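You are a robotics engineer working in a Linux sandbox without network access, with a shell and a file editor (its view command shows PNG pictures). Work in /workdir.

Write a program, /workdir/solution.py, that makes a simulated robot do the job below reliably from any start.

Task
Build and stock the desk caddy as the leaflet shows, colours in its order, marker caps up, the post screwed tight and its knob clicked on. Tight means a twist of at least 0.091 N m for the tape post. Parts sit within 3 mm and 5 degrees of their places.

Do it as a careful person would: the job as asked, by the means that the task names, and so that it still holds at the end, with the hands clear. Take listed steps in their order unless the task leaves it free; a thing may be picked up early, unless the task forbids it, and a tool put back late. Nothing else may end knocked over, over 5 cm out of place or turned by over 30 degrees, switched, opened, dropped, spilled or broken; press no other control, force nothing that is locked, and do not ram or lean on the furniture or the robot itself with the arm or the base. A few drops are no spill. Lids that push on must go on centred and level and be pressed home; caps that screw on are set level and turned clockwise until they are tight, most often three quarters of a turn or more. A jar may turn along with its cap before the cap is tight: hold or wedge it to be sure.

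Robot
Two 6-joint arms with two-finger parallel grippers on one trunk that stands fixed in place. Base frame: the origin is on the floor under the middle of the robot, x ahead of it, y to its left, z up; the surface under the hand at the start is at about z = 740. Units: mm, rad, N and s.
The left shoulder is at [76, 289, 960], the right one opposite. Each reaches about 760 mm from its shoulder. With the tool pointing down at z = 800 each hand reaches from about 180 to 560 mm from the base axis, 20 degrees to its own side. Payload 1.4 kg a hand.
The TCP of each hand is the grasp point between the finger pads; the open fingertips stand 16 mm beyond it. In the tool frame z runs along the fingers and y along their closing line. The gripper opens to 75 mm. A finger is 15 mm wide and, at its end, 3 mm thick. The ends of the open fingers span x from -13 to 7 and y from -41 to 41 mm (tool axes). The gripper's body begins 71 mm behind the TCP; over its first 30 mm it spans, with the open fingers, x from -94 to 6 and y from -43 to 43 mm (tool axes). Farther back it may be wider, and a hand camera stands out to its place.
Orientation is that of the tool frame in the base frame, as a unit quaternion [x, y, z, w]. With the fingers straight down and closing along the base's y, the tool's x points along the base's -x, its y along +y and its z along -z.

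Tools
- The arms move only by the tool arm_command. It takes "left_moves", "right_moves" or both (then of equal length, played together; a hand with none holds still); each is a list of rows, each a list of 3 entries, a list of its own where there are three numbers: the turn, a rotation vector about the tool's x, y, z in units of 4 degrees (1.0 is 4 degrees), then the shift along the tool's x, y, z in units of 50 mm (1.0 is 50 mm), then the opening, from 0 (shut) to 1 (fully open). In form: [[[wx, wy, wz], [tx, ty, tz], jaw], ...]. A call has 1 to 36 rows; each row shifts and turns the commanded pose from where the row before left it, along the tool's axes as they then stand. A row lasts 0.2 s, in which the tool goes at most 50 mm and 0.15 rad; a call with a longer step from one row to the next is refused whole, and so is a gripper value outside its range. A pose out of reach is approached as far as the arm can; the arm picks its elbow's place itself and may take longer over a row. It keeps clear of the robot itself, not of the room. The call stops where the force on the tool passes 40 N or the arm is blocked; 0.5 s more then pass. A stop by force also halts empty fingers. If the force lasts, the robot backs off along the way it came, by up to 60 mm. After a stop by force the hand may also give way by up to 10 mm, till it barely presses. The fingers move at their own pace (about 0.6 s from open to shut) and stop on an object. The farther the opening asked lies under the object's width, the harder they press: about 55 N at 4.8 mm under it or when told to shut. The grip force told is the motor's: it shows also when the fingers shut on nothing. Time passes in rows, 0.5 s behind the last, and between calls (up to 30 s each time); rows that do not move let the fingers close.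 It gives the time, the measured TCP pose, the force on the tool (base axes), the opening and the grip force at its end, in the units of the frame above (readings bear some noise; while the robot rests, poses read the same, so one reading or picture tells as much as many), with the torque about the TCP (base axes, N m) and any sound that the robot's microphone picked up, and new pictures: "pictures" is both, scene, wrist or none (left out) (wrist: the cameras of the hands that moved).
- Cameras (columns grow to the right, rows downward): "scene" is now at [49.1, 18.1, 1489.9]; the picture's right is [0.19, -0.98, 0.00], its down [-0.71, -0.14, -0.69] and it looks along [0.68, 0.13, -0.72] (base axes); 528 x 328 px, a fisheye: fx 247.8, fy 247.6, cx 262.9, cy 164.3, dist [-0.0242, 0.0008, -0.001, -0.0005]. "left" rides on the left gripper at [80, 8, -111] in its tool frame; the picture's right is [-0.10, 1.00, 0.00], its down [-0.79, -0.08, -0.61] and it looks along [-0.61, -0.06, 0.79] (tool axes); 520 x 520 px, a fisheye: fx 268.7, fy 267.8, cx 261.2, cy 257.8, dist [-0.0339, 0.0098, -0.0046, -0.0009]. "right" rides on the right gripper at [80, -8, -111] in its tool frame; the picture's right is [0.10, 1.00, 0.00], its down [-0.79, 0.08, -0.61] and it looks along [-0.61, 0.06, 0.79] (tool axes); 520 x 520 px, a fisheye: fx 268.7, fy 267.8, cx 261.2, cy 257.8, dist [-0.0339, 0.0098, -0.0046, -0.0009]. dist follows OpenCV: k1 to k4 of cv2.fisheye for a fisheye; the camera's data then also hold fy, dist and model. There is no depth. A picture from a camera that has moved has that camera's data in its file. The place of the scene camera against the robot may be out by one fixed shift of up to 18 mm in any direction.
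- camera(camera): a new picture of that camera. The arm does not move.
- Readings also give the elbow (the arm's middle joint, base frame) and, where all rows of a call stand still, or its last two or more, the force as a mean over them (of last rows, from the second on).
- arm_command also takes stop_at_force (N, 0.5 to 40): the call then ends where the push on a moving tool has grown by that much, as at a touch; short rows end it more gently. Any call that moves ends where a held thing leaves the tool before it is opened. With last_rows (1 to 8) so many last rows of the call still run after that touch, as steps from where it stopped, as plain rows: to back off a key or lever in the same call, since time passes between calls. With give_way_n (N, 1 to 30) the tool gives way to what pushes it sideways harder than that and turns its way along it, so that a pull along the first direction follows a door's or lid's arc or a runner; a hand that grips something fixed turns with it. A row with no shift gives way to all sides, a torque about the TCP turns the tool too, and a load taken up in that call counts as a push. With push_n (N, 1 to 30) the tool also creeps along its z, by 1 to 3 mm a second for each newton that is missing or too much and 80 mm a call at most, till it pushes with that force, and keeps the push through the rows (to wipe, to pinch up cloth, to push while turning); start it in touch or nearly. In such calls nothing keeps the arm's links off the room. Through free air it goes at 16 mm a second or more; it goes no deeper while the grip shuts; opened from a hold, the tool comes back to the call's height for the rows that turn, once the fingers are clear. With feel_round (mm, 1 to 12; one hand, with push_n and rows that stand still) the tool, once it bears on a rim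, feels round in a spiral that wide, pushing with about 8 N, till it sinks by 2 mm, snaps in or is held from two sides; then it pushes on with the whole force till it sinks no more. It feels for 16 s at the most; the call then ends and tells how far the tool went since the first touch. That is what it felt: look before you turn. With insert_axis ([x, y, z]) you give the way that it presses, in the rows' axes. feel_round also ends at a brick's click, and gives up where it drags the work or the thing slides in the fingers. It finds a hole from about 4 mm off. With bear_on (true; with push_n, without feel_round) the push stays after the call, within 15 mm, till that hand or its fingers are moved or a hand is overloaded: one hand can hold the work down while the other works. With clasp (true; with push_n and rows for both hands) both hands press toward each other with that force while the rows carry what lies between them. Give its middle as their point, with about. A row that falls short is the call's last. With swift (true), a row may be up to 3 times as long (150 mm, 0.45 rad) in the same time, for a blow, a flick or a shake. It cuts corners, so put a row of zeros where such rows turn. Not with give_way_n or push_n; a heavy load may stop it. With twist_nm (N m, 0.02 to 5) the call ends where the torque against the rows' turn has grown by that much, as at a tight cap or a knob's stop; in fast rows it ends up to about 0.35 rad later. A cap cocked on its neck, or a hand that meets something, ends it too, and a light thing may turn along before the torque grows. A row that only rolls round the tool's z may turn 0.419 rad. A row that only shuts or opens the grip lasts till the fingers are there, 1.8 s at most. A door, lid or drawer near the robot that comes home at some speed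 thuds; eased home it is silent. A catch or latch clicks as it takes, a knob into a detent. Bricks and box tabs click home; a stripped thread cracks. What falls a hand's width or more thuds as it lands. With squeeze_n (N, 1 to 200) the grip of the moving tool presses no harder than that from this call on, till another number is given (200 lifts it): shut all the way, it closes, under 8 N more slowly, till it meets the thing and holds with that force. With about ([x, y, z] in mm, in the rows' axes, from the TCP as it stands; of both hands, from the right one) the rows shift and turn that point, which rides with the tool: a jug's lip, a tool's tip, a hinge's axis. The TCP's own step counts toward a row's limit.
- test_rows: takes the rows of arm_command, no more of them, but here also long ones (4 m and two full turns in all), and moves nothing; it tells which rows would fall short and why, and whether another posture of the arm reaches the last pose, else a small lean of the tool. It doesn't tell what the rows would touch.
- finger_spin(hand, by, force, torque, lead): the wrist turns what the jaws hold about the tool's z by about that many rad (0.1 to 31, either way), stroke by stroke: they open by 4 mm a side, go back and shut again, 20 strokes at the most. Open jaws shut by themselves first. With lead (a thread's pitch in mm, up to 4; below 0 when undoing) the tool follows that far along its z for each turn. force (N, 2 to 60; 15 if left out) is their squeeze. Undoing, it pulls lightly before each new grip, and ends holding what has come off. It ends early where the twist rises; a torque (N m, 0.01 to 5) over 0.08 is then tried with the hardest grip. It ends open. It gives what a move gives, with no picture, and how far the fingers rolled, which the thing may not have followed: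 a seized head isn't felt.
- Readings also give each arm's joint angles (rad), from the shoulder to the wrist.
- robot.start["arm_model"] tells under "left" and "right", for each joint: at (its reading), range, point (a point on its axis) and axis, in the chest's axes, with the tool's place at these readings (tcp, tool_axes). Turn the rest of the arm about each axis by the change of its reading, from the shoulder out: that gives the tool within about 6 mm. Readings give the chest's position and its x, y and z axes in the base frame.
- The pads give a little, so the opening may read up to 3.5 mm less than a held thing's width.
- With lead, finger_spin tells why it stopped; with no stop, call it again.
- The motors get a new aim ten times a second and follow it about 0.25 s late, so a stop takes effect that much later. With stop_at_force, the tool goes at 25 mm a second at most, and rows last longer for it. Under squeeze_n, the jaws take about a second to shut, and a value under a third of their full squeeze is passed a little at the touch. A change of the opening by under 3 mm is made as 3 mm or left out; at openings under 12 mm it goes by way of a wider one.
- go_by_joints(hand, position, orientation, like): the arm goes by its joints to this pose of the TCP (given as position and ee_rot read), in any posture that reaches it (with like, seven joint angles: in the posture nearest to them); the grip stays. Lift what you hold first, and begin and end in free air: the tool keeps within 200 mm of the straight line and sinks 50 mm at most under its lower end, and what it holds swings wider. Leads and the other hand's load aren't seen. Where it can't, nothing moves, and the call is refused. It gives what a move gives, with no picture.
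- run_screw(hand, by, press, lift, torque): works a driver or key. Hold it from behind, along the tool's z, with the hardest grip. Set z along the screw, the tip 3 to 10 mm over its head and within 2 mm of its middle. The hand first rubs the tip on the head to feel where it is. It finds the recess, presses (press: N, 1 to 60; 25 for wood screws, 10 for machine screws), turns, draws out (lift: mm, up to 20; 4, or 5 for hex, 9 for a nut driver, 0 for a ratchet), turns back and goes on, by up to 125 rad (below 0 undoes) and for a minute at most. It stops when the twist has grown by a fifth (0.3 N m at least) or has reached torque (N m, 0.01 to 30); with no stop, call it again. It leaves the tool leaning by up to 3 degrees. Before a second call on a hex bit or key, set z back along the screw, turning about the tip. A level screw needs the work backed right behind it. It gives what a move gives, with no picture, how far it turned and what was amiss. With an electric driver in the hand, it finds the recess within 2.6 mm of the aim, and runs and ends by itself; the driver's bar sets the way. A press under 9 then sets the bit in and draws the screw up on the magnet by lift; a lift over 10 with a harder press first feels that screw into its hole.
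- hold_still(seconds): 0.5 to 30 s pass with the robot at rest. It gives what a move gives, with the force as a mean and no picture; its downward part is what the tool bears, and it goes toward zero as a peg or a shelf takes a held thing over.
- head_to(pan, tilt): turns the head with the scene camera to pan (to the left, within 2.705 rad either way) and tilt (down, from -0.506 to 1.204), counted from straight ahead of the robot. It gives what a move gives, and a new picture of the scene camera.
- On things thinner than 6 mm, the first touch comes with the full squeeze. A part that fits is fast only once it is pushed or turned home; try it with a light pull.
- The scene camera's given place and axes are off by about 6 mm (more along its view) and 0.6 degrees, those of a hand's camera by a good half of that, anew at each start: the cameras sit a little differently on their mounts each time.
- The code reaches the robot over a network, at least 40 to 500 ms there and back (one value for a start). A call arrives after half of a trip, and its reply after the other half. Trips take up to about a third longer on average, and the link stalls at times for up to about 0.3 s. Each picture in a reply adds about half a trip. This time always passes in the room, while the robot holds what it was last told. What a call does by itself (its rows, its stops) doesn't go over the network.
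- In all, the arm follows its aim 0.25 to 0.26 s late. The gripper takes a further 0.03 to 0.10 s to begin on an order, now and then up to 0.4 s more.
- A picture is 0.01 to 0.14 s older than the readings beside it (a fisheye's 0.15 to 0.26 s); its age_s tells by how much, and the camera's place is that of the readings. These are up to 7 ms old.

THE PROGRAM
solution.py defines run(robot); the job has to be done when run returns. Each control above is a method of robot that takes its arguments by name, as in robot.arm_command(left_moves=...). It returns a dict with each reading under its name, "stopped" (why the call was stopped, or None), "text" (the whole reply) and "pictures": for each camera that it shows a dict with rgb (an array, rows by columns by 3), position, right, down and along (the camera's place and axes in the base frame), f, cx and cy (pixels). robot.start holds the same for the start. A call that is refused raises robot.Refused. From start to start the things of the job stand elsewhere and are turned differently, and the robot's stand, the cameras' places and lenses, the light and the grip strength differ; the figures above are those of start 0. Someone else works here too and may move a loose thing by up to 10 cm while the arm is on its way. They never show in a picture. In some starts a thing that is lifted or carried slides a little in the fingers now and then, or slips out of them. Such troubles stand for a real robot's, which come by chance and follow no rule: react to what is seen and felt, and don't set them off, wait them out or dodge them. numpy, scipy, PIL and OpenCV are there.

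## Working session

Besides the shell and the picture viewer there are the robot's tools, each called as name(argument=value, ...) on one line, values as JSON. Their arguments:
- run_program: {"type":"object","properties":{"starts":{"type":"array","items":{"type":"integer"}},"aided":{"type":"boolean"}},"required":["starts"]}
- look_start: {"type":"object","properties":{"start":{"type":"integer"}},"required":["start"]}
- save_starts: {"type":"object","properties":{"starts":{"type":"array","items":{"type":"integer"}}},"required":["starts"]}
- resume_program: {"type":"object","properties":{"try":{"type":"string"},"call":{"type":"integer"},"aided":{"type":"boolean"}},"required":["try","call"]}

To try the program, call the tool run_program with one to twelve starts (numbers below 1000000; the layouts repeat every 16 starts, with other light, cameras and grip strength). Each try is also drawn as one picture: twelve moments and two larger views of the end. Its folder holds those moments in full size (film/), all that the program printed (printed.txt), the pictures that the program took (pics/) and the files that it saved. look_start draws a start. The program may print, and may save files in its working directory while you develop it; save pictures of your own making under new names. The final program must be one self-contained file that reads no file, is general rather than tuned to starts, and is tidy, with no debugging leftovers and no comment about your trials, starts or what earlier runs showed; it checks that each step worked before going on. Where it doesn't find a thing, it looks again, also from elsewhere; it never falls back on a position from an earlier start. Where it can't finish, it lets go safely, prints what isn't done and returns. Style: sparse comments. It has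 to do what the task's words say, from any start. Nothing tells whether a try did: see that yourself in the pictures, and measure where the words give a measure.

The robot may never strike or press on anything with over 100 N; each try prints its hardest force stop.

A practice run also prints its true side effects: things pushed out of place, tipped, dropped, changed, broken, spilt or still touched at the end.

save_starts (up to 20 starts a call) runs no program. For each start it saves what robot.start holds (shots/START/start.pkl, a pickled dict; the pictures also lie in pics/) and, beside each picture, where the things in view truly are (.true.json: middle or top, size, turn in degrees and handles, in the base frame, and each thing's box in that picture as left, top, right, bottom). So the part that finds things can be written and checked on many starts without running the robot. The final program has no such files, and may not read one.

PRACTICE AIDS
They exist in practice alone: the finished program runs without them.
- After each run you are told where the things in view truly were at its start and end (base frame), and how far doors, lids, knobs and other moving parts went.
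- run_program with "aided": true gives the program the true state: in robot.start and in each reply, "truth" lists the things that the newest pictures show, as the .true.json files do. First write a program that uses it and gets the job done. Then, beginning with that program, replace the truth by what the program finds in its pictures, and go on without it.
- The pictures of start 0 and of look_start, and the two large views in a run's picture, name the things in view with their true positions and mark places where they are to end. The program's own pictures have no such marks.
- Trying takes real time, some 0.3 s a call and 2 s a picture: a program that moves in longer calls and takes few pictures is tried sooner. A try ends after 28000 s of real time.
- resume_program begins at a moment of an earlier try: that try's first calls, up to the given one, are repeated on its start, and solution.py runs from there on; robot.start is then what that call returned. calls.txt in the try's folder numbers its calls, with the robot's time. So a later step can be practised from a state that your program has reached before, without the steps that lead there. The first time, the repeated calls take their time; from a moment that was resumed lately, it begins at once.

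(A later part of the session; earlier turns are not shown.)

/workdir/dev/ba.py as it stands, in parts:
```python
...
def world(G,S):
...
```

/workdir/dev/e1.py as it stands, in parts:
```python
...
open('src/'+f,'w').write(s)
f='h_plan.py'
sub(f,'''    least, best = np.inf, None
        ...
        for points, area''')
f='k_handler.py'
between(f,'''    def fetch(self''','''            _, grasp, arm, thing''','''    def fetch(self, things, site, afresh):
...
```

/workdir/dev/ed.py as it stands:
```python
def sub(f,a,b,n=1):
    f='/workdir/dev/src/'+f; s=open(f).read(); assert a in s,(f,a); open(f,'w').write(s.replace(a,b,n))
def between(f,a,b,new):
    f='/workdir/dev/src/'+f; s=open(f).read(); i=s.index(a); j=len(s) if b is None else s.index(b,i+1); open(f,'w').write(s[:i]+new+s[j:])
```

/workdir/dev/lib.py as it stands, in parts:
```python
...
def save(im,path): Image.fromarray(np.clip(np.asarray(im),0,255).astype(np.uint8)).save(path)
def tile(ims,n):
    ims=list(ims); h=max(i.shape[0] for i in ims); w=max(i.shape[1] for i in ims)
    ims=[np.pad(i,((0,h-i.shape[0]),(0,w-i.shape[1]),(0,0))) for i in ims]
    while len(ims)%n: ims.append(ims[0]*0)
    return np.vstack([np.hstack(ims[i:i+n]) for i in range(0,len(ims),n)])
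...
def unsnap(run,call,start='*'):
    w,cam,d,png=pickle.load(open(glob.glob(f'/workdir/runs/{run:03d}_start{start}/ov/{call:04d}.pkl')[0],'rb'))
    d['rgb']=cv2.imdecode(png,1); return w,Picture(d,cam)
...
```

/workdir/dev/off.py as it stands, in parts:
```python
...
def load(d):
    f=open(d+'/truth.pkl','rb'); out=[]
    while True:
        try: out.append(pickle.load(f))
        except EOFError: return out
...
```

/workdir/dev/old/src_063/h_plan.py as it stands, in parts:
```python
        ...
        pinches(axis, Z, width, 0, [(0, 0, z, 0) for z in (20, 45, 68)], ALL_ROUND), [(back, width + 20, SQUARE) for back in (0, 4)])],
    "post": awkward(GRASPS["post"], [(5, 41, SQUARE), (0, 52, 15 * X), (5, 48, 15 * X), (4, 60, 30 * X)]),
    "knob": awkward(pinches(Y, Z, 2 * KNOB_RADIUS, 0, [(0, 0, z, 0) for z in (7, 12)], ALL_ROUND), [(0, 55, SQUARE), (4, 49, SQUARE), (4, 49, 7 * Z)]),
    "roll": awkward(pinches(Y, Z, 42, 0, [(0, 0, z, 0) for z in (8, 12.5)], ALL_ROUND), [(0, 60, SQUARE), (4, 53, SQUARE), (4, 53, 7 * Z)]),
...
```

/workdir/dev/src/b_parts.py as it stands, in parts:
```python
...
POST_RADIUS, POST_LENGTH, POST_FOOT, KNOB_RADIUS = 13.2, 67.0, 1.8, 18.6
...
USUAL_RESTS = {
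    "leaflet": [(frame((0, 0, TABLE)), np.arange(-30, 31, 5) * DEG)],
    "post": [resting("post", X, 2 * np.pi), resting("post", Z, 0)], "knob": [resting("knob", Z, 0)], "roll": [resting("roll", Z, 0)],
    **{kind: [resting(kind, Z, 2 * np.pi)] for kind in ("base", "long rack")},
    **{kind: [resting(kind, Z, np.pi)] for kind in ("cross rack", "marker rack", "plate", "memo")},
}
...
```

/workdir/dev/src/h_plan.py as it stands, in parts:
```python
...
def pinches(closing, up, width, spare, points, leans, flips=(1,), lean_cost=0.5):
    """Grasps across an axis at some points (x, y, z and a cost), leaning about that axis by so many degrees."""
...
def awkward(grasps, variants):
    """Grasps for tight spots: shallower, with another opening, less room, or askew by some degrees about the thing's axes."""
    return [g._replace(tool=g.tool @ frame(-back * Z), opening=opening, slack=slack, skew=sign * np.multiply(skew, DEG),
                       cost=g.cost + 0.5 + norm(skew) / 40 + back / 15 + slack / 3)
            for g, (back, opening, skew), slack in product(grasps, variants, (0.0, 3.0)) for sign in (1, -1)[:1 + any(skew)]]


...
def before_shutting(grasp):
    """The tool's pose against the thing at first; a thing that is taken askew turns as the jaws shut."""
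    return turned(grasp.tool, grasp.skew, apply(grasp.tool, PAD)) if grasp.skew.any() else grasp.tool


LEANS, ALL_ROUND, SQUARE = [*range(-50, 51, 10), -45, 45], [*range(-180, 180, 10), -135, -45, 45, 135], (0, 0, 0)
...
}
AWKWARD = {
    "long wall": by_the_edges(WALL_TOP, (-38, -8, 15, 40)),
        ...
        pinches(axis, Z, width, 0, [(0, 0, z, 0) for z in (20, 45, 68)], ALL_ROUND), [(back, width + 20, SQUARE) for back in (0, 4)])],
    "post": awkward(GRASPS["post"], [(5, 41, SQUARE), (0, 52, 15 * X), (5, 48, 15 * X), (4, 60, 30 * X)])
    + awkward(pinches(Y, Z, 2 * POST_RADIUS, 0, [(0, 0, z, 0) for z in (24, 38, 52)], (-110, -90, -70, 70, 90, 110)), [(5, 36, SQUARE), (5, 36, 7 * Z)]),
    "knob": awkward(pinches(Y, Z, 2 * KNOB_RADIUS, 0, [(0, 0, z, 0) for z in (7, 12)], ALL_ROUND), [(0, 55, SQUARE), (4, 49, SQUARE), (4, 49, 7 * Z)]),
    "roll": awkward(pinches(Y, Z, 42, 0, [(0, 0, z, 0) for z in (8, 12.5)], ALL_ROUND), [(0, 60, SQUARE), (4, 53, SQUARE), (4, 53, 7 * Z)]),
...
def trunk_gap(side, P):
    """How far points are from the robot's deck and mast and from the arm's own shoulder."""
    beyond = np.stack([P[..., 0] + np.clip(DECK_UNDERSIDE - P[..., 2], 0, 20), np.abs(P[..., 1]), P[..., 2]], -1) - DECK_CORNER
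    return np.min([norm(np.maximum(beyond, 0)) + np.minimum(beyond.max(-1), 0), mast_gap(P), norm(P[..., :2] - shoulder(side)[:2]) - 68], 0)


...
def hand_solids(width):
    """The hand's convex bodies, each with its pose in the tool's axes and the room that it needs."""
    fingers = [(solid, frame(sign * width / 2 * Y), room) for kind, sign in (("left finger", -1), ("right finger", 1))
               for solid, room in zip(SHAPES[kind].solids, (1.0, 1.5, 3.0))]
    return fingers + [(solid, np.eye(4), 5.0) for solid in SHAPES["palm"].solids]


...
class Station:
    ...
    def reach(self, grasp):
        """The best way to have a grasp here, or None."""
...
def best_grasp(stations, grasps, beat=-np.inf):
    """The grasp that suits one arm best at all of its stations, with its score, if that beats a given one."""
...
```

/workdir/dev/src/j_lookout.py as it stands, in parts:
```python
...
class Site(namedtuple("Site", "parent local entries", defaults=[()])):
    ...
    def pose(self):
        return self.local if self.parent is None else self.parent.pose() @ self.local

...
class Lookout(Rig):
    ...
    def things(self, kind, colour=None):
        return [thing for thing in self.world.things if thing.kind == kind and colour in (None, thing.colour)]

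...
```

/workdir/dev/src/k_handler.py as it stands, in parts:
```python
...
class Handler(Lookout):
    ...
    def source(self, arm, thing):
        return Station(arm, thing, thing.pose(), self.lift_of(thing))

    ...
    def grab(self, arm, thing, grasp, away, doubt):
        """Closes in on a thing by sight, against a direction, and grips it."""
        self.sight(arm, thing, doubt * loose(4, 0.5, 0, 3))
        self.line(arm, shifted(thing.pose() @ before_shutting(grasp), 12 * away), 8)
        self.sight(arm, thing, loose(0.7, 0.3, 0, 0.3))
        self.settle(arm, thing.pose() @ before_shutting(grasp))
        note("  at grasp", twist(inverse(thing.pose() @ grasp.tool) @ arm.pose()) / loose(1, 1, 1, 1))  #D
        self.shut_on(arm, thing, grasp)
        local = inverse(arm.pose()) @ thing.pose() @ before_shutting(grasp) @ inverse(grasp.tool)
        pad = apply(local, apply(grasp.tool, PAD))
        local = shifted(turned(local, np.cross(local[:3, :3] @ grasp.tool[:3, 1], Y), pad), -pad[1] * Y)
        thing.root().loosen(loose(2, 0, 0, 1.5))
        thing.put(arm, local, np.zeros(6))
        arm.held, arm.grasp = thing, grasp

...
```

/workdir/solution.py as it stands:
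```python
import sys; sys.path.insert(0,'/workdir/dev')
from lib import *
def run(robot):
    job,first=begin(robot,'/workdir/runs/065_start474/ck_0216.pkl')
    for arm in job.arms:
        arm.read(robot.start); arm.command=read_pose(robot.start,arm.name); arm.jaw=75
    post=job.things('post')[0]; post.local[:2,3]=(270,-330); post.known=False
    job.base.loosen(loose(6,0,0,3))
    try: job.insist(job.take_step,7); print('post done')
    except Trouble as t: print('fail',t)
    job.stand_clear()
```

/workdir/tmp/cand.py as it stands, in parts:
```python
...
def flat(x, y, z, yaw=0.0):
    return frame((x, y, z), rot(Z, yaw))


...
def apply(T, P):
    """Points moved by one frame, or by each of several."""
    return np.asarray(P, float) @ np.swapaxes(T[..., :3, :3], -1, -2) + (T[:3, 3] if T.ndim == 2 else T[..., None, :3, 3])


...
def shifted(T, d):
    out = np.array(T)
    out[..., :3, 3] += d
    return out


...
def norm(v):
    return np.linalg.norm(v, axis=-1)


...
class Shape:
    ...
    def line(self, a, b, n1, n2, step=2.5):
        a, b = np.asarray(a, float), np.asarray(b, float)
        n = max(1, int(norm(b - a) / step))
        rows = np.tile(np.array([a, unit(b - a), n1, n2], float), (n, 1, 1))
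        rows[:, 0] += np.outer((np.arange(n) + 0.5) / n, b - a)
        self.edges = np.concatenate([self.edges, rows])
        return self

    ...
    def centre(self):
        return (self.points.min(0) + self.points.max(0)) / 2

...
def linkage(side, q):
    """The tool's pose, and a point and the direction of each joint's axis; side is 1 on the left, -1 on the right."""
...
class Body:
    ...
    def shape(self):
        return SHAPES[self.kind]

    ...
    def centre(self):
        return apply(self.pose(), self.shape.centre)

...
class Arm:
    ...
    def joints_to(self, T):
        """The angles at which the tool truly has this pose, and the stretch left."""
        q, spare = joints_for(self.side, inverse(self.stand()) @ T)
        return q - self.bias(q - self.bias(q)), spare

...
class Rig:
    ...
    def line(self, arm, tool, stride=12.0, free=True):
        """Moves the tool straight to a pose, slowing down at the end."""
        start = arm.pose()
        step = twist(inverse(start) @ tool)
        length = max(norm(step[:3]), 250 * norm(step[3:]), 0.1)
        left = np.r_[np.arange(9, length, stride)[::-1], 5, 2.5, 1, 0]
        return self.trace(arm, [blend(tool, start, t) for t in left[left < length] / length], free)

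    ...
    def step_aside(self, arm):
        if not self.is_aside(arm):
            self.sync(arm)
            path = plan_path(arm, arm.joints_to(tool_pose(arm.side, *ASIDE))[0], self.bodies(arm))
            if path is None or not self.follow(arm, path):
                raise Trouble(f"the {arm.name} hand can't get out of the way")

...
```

```bash
cd /workdir/dev; cat > nd5.py <<'E'
from lib import *
R=[]
with open('/workdir/runs/066_start474/stiff.pkl','rb') as f:
    try:
        while True: R.append(pickle.load(f))
    except EOFError: pass
for c,tool,side,qc,qm,F,Tq,mf,st in R:
    if side==-1 and c in (234,235,371,372,373,374):
        for tag,q in (('cmd',qc),('meas',qm)):
            T,P,ax=linkage(side,q); w=41
            g=[trunk_gap(side,apply(T@l,s.coat)).min() for s,l,_ in hand_solids(w)]
            print(c,tool[:5],tag,T[:3,3].round(),'z',T[:3,2].round(2),'x',T[:3,0].round(2),'q',q.round(2),'gaps',np.round(g),'wrist',(trunk_gap(side,P[4])-65).round(),np.round(F) if tag=='meas' else '',st)
w,pic=unsnap(66,373); a=w.arms[1]; print(a.errors[STAND],a.errors[OFFSETS]/DEG); print(a.pose()[:3,3],linkage(-1,a.q)[0][:3,3]); print([t.centre() for t in w.things if t.kind=='post'])
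print(JOINT_LOW,JOINT_HIGH)
save(tile([cv2.resize(cv2.imread(f'/workdir/runs/066_start474/ov/{c:04d}.jpg')[...,::-1],(700,700)) for c in (371,373)],2),'/workdir/tmp/a.png')
E
python nd5.py
```

```text
234 go_by cmd [ 174. -508. 1011.] z [-0.05 -0.07 -1.  ] x [-0.6   0.8  -0.03] q [-1.    0.    1.69  1.41  1.66 -0.07] gaps [162. 164. 165. 148. 158. 159. 157. 173.  59.  78. 233.] wrist 141.0  None
234 go_by meas [ 175. -507. 1012.] z [-0.04 -0.08 -1.  ] x [-0.6   0.8  -0.04] q [-1.   -0.    1.7   1.4   1.65 -0.07] gaps [163. 164. 165. 149. 158. 159. 157. 172.  58.  78. 233.] wrist 140.0 [1. 1. 0.] None
235 arm_c cmd [ 188. -342.  788.] z [-0.34 -0.42 -0.84] x [-0.1   0.91 -0.41] q [-0.07  0.18  2.58  0.74  2.02  1.55] gaps [-5. -2. -2. 42. 42. 63.  2. 32. 25. 42. 51.] wrist 55.0  None
235 arm_c meas [ 210. -358.  817.] z [-0.34 -0.31 -0.89] x [-0.17  0.95 -0.26] q [-0.22  0.14  2.43  0.85  1.95  1.27] gaps [17. 21. 30. 58. 64. 85. 35. 69. 48. 68. 86.] wrist 86.0 [ 0. -1.  2.] None
371 arm_c cmd [ 191. -343.  789.] z [-0.36 -0.4  -0.85] x [-0.05  0.91 -0.4 ] q [-0.09  0.19  2.56  0.76  2.01  1.59] gaps [-2.  3.  2. 45. 45. 67.  6. 35. 36. 51. 52.] wrist 59.0  None
371 arm_c meas [ 193. -342.  789.] z [-0.36 -0.39 -0.85] x [-0.05  0.92 -0.4 ] q [-0.1   0.19  2.55  0.76  2.    1.58] gaps [ 0.  5.  4. 46. 47. 69.  8. 36. 38. 54. 53.] wrist 60.0 [-1. -1.  1.] None
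372 arm_c cmd [ 189. -344.  772.] z [-0.34 -0.41 -0.84] x [-0.12  0.91 -0.4 ] q [-0.08  0.26  2.58  0.65  2.03  1.53] gaps [-0. -0. -1. 50. 49. 64.  3. 28. 25. 42. 45.] wrist 46.0  None
372 arm_c meas [ 191. -344.  773.] z [-0.34 -0.4  -0.85] x [-0.1   0.91 -0.39] q [-0.09  0.25  2.58  0.66  2.02  1.54] gaps [ 2.  1.  1. 52. 50. 66.  5. 29. 28. 45. 46.] wrist 48.0 [ 0. -2.  2.] None
373 arm_c cmd [ 189. -344.  772.] z [-0.34 -0.41 -0.84] x [-0.12  0.91 -0.4 ] q [-0.08  0.26  2.58  0.65  2.03  1.53] gaps [-0. -0. -1. 50. 49. 64.  3. 28. 25. 42. 45.] wrist 46.0  None
373 arm_c meas [ 191. -343.  773.] z [-0.34 -0.41 -0.85] x [-0.1   0.91 -0.4 ] q [-0.08  0.25  2.58  0.66  2.02  1.54] gaps [ 2.  2.  1. 52. 50. 66.  5. 29. 29. 45. 46.] wrist 48.0 [-1. -1.  2.] None
374 arm_c cmd [ 175. -344.  760.] z [-0.35 -0.4  -0.85] x [-0.1   0.91 -0.39] q [-0.09  0.28  2.64  0.57  2.02  1.53] gaps [-11. -14. -14.  43.  39.  51. -10.  14.  14.  30.  29.] wrist 28.0  None
374 arm_c meas [ 188. -344.  771.] z [-0.34 -0.41 -0.85] x [-0.1   0.91 -0.39] q [-0.09  0.25  2.59  0.64  2.02  1.53] gaps [-0. -1. -2. 49. 48. 63.  2. 26. 25. 42. 43.] wrist 44.0 [-2.  0.  4.] None
[16.39 -4.78 -1.76 -0.   -0.02 -0.  ] [-0.75  0.58  0.09  2.07 -3.66 -3.16]
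[ 196.83 -338.07  774.56] [ 191.  -343.4  773.4]
[array([ 194.13, -356.39,  753.17])]
[-2.58 -1.54  0.04 -1.54  0.04 -2.06] [3.02 2.06 3.05 1.54 3.11 2.06]
```

View /workdir/tmp/a.png

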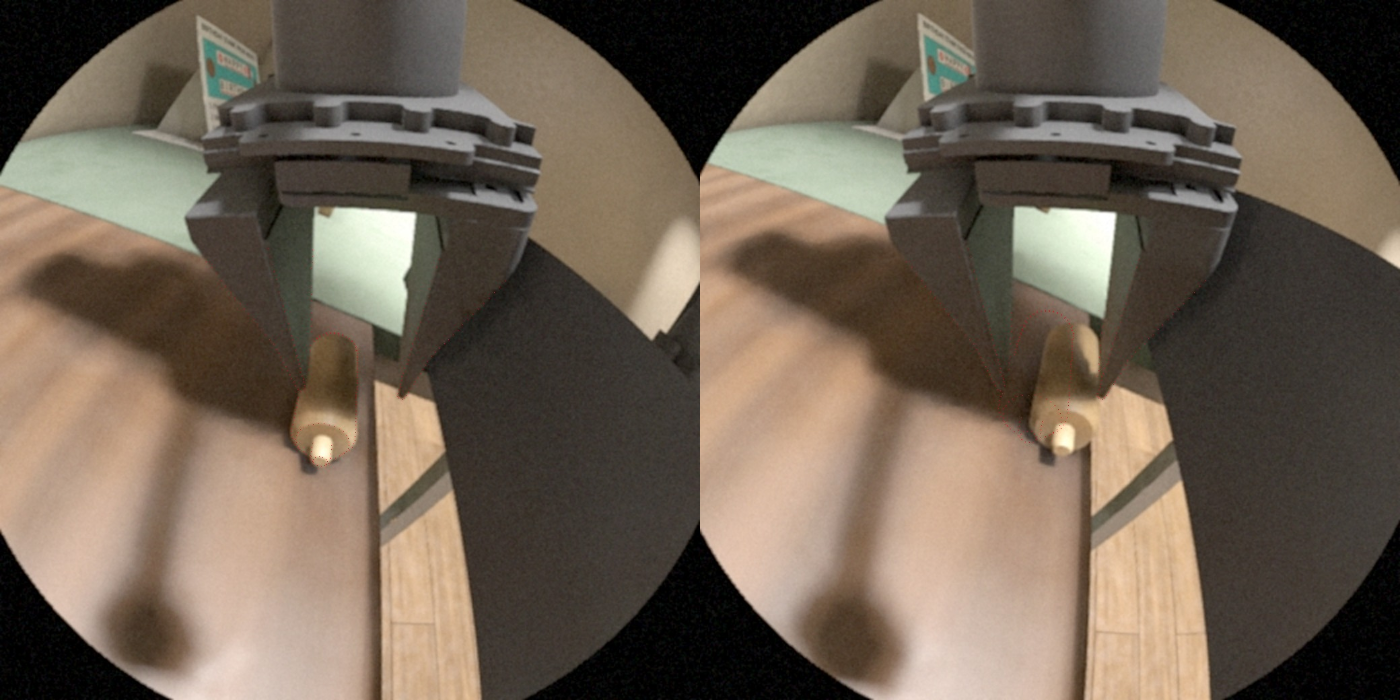

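```bash
cd /workdir/dev; cp old/src_063/*.py src/; sed -n 76,86p src/b_parts.py; cat > _e.py <<'E'
from ed import *
sub('h_plan.py','''(4, 60, 30 * X)]),
''','''(4, 60, 30 * X)])
    + awkward(BY_THE_PEG, [(4, 19, SQUARE), (4, 19, 7 * Z)]),
''')
sub('h_plan.py','''AWKWARD = {''','''BY_THE_PEG = pinches(Y, Z, 6, 0, [(0, 0, POST_LENGTH + 10, 0)], (-90, 90))
AWKWARD = {''')
sub('k_handler.py','''        self.line(arm, shifted(thing.pose() @ before_shutting(grasp), 12 * away), 8)
''','''        tool = thing.pose() @ before_shutting(grasp)
        gap = arm.pose()[:3, 3] - tool[:3, 3]
        if norm(np.cross(gap, away)) > (grasp.opening - grasp.width) / 4:
            self.line(arm, shifted(tool, gap @ away * away), 8)
        self.line(arm, shifted(tool, 12 * away), 8)
''')
E
python _e.py; cat > nd3.py <<'E'
from dry import *
job=load(10)
for arm in job.arms: job.step_aside(arm)
post=job.things('post')[0]
job.world.things[:]=[post]+[u for u in job.world.things if u.kind=='leaflet']
G=AWKWARD['post'][-12:]; print([(np.round(g.tool[:3,0]),g.slack,round(g.cost,2)) for g in G[::3]])
arm=job.arms[1]
for y in (-372,-150):
 for yaw in (0,12,-12,25,-25,180,192,168):
  row=[]
  for x in (176,180,184,188,194):
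    T=flat(0,0,0,yaw*DEG+np.pi/2)@USUAL_RESTS['post'][0][0]
    post.local=shifted(T,np.append(np.array([x,y])-apply(T,post.shape.centre)[:2],0))
    s=job.source(arm,post); sc,g=best_grasp([s],G)
    if g is None: row.append('%d:--'%x); continue
    r=s.reach(g); q=arm.joints_to(np.array([r.tool,shifted(r.tool,28*Z)]))[0]; R=linkage(-1,q)[0]
    tg=min(trunk_gap(-1,apply(R@l,so.coat)).min() for so,l,_ in hand_solids(g.opening))
    row.append('%d:%.1f/s%d/t%d/g%d'%(x,sc,g.slack,np.degrees(np.arccos(-r.tool[2,2])),tg))
  print(y,yaw,*row,flush=True)
E
timeout 280 python nd3.py
```

```text
def post_shape():
    r, h = POST_RADIUS, POST_LENGTH
    shape = Shape().lathe([(r - 0.5, POST_FOOT), (r, POST_FOOT + 0.5), (r, h - 3), (r - 2.3, h)]).fill(rod(0 * Z, 3 * Z, 6))
    shape.circle(r - 0.5, POST_FOOT, -1).circle(r - 2.3, h, 1)
    shape.lathe([(3.9, h), (3.9, h + 9), (2.9, h + 10.2)]).circle(2.9, h + 10.2, 1)
    for z in (8, 24, 40, 54):
        shape.paint(r * spokes(10) + z * Z, spokes(10))
    return shape


[(array([-0.,  0., -1.]), 0.0, np.float64(1.69)), (array([-0.,  0., -1.]), 0.0, np.float64(1.86)), (array([-0.,  0.,  1.]), 0.0, np.float64(1.69)), (array([-0.,  0.,  1.]), 0.0, np.float64(1.86))]
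-372 0 176:-1.8/s3/t52/g0 180:-1.0/s0/t29/g2 184:-1.0/s0/t29/g6 188:-1.0/s0/t29/g10 194:-1.0/s0/t29/g16
-372 12 176:-1.0/s0/t29/g5 180:-1.0/s0/t29/g9 184:-1.0/s0/t29/g13 188:-1.0/s0/t29/g17 194:-1.0/s0/t29/g23
-372 -12 176:-- 180:-- 184:-2.2/s3/t53/g0 188:-1.2/s0/t38/g2 194:-1.0/s0/t29/g7
-372 25 176:-1.0/s0/t29/g13 180:-1.0/s0/t29/g17 184:-1.0/s0/t29/g21 188:-1.0/s0/t29/g25 194:-1.0/s0/t29/g31
-372 -25 176:-- 180:-- 184:-- 188:-- 194:-1.8/s3/t45/g0
-372 180 176:-1.8/s3/t52/g0 180:-1.1/s0/t37/g2 184:-1.0/s0/t29/g5 188:-1.0/s0/t29/g9 194:-1.0/s0/t14/g5
-372 192 176:-- 180:-- 184:-2.0/s3/t52/g0 188:-1.7/s3/t45/g1 194:-1.1/s0/t37/g8
-372 168 176:-1.0/s0/t29/g4 180:-1.0/s0/t29/g8 184:-1.0/s0/t29/g12 188:-1.0/s0/t14/g6 194:-1.0/s0/t14/g12
-150 0 176:-1.8/s3/t52/g0 180:-1.3/s0/t38/g2 184:-1.3/s0/t29/g5 188:-1.3/s0/t29/g9 194:-1.3/s0/t29/g15
-150 12 176:-1.0/s0/t29/g4 180:-1.0/s0/t29/g8 184:-1.0/s0/t29/g12 188:-1.0/s0/t29/g16 194:-1.0/s0/t29/g22
-150 -12 176:-- 180:-- 184:-2.1/s3/t59/g0 188:-1.7/s3/t45/g1 194:-1.7/s3/t45/g7
-150 25 176:-1.0/s0/t29/g12 180:-1.0/s0/t29/g16 184:-1.0/s0/t29/g20 188:-1.0/s0/t29/g24 194:-1.0/s0/t29/g30
-150 -25 176:-- 180:-- 184:-- 188:-- 194:-1.7/s3/t45/g0
-150 180 176:-2.2/s3/t51/g0 180:-1.0/s0/t29/g2 184:-1.0/s0/t29/g6 188:-1.0/s0/t29/g10 194:-1.0/s0/t14/g5
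-150 192 176:-- 180:-- 184:-2.6/s3/t52/g0 188:-1.1/s0/t37/g2 194:-1.1/s0/t37/g8
-150 168 176:-1.0/s0/t29/g5 180:-1.0/s0/t29/g9 184:-1.0/s0/t29/g13 188:-1.0/s0/t14/g6 194:-1.0/s0/t14/g12
```

```bash
cd /workdir; ls; ls dev dev/src dev/old; md5sum solution.py dev/old/solution_063.py; diff -r dev/src dev/old/src_063; wc -l dev/src/*
```

```text
dev
pics
runs
shots
solution.py
start0
tmp
dev:
__pycache__
_e.py
_t.py
b1.py
ba.py
build.py
d1.py
d2.py
d3.py
d4.py
d5.py
d6.py
d7.py
d8.py
d9.py
dn1.py
dry.py
dry16.sh
dv.py
e1.py
ed.py
en1.py
en2.py
en3.py
ends.py
ends2.py
ent.py
err.py
err50.py
explib.py
f1.py
f2.py
f3.py
f4.py
f5.py
fing.py
fitshape.py
full.py
harness.sh
hold1.py
hold2.py
k2.py
k3.py
k4.py
k5.py
k6.py
k7.py
k8.py
kfit.py
kin.py
kn.py
kp.py
l1.py
lib.py
m1.py
m2.py
m3.py
m4.py
m5.py
m6.py
nd1.py
nd2.py
nd3.py
nd4.py
nd5.py
off.py
old
old_geom.py
ov.py
plot.py
re2.py
replay.py
rl1.py
run16.sh
s1.py
s2.py
s3.py
s4.py
s5.py
s6.py
sc.py
sc2.py
sc3.py
sc4.py
sheet.py
shp.py
slides.py
src
st.py
st2.py
st3.py
st4.py
sv1.py
sv2.py
sv3.py
t1.py
t2.py
t3.py
t4.py
t5.py
t6.py
tr.sh
util.py
w1.py
z.py
z2.py

dev/old:
j_job_v1.py
solution_039.py
solution_049.py
solution_055.py
solution_060.py
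solution_063.py
src_036
src_037
src_038
src_039
src_041b
src_044
src_047b
src_049
src_055
src_058
src_060
src_063
src_stones

dev/src:
a_geom.py
b_parts.py
c_kin.py
d_picture.py
e_world.py
f_arm.py
g_search.py
h_plan.py
i_rig.py
j_lookout.py
k_handler.py
l_job.py
ab4747575db429312e8e71c329c0fe4d  solution.py
bac001752398b54307aad5cb36bb4ac1  dev/old/solution_063.py
diff -r dev/src/h_plan.py dev/old/src_063/h_plan.py
55d54
< BY_THE_PEG = pinches(Y, Z, 6, 0, [(0, 0, POST_LENGTH + 10, 0)], (-90, 90))
63,64c62
<     "post": awkward(GRASPS["post"], [(5, 41, SQUARE), (0, 52, 15 * X), (5, 48, 15 * X), (4, 60, 30 * X)])
<     + awkward(BY_THE_PEG, [(4, 19, SQUARE), (4, 19, 7 * Z)]),
---
>     "post": awkward(GRASPS["post"], [(5, 41, SQUARE), (0, 52, 15 * X), (5, 48, 15 * X), (4, 60, 30 * X)]),
diff -r dev/src/k_handler.py dev/old/src_063/k_handler.py
196,200c196
<         tool = thing.pose() @ before_shutting(grasp)
<         gap = arm.pose()[:3, 3] - tool[:3, 3]
<         if norm(np.cross(gap, away)) > (grasp.opening - grasp.width) / 4:
<             self.line(arm, shifted(tool, gap @ away * away), 8)
<         self.line(arm, shifted(tool, 12 * away), 8)
---
>         self.line(arm, shifted(thing.pose() @ before_shutting(grasp), 12 * away), 8)
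   272 dev/src/a_geom.py
   178 dev/src/b_parts.py
    66 dev/src/c_kin.py
   132 dev/src/d_picture.py
   299 dev/src/e_world.py
   149 dev/src/f_arm.py
   243 dev/src/g_search.py
   310 dev/src/h_plan.py
   152 dev/src/i_rig.py
   241 dev/src/j_lookout.py
   343 dev/src/k_handler.py
   242 dev/src/l_job.py
  2627 total
```

```bash
cd /workdir; cat solution.py; cat dev/harness.sh; cat dev/build.py; cat dev/nd3.py
```

```text
import sys; sys.path.insert(0,'/workdir/dev')
from lib import *
def run(robot):
    job,first=begin(robot,'/workdir/runs/065_start474/ck_0216.pkl')
    for arm in job.arms:
        arm.read(robot.start); arm.command=read_pose(robot.start,arm.name); arm.jaw=75
    post=job.things('post')[0]; post.local[:2,3]=(270,-330); post.known=False
    job.base.loosen(loose(6,0,0,3))
    try: job.insist(job.take_step,7); print('post done')
    except Trouble as t: print('fail',t)
    job.stand_clear()
cat > /workdir/solution.py <<EOT
import sys; sys.path.insert(0,'/workdir/dev')
from lib import *
def run(robot):
    job,first=begin(robot${1:+,'$1'}); job.run()
EOT
import glob,re,sys,py_compile
parts=[]
for f in sorted(glob.glob('/workdir/dev/src/*.py')):
    parts.append('\n'.join(l for l in open(f).read().rstrip().split('\n') if not l.rstrip().endswith('#D')))
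s='\n\n\n'.join(parts)+'\n\n\ndef run(robot):\n    Job(robot).run()\n'
s=re.sub(r'\n{4,}','\n\n\n',s)
s=re.sub(r'\n\n\n(    def )',r'\n\n\1',s)
out=sys.argv[1] if len(sys.argv)>1 else '/workdir/solution.py'
open(out,'w').write(s); py_compile.compile(out,'/tmp/x.pyc',doraise=True)
import ast,builtins,symtable
top=symtable.symtable(s,out,'exec'); names={x.get_name() for x in top.get_symbols() if x.is_assigned() or x.is_imported() or x.is_namespace()}|set(dir(builtins))
used=set()
def walk(t):
    for x in t.get_symbols():
        if x.is_referenced() and (x.is_global() or t is top):
            used.add(x.get_name())
            if x.get_name() not in names: print('UNDEFINED',x.get_name(),t.get_name())
    for c in t.get_children(): walk(c)
walk(top)
print(out,len(s.split('\n')),'lines; unused:',sorted(names-used-set(dir(builtins))-{'run'}), 'longest',max(map(len,s.split('\n'))))
from dry import *
job=load(10)
for arm in job.arms: job.step_aside(arm)
post=job.things('post')[0]
job.world.things[:]=[post]+[u for u in job.world.things if u.kind=='leaflet']
G=AWKWARD['post'][-12:]; print([(np.round(g.tool[:3,0]),g.slack,round(g.cost,2)) for g in G[::3]])
arm=job.arms[1]
for y in (-372,-150):
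 for yaw in (0,12,-12,25,-25,180,192,168):
  row=[]
  for x in (176,180,184,188,194):
    T=flat(0,0,0,yaw*DEG+np.pi/2)@USUAL_RESTS['post'][0][0]
    post.local=shifted(T,np.append(np.array([x,y])-apply(T,post.shape.centre)[:2],0))
    s=job.source(arm,post); sc,g=best_grasp([s],G)
    if g is None: row.append('%d:--'%x); continue
    r=s.reach(g); q=arm.joints_to(np.array([r.tool,shifted(r.tool,28*Z)]))[0]; R=linkage(-1,q)[0]
    tg=min(trunk_gap(-1,apply(R@l,so.coat)).min() for so,l,_ in hand_solids(g.opening))
    row.append('%d:%.1f/s%d/t%d/g%d'%(x,sc,g.slack,np.degrees(np.arccos(-r.tool[2,2])),tg))
  print(y,yaw,*row,flush=True)
```

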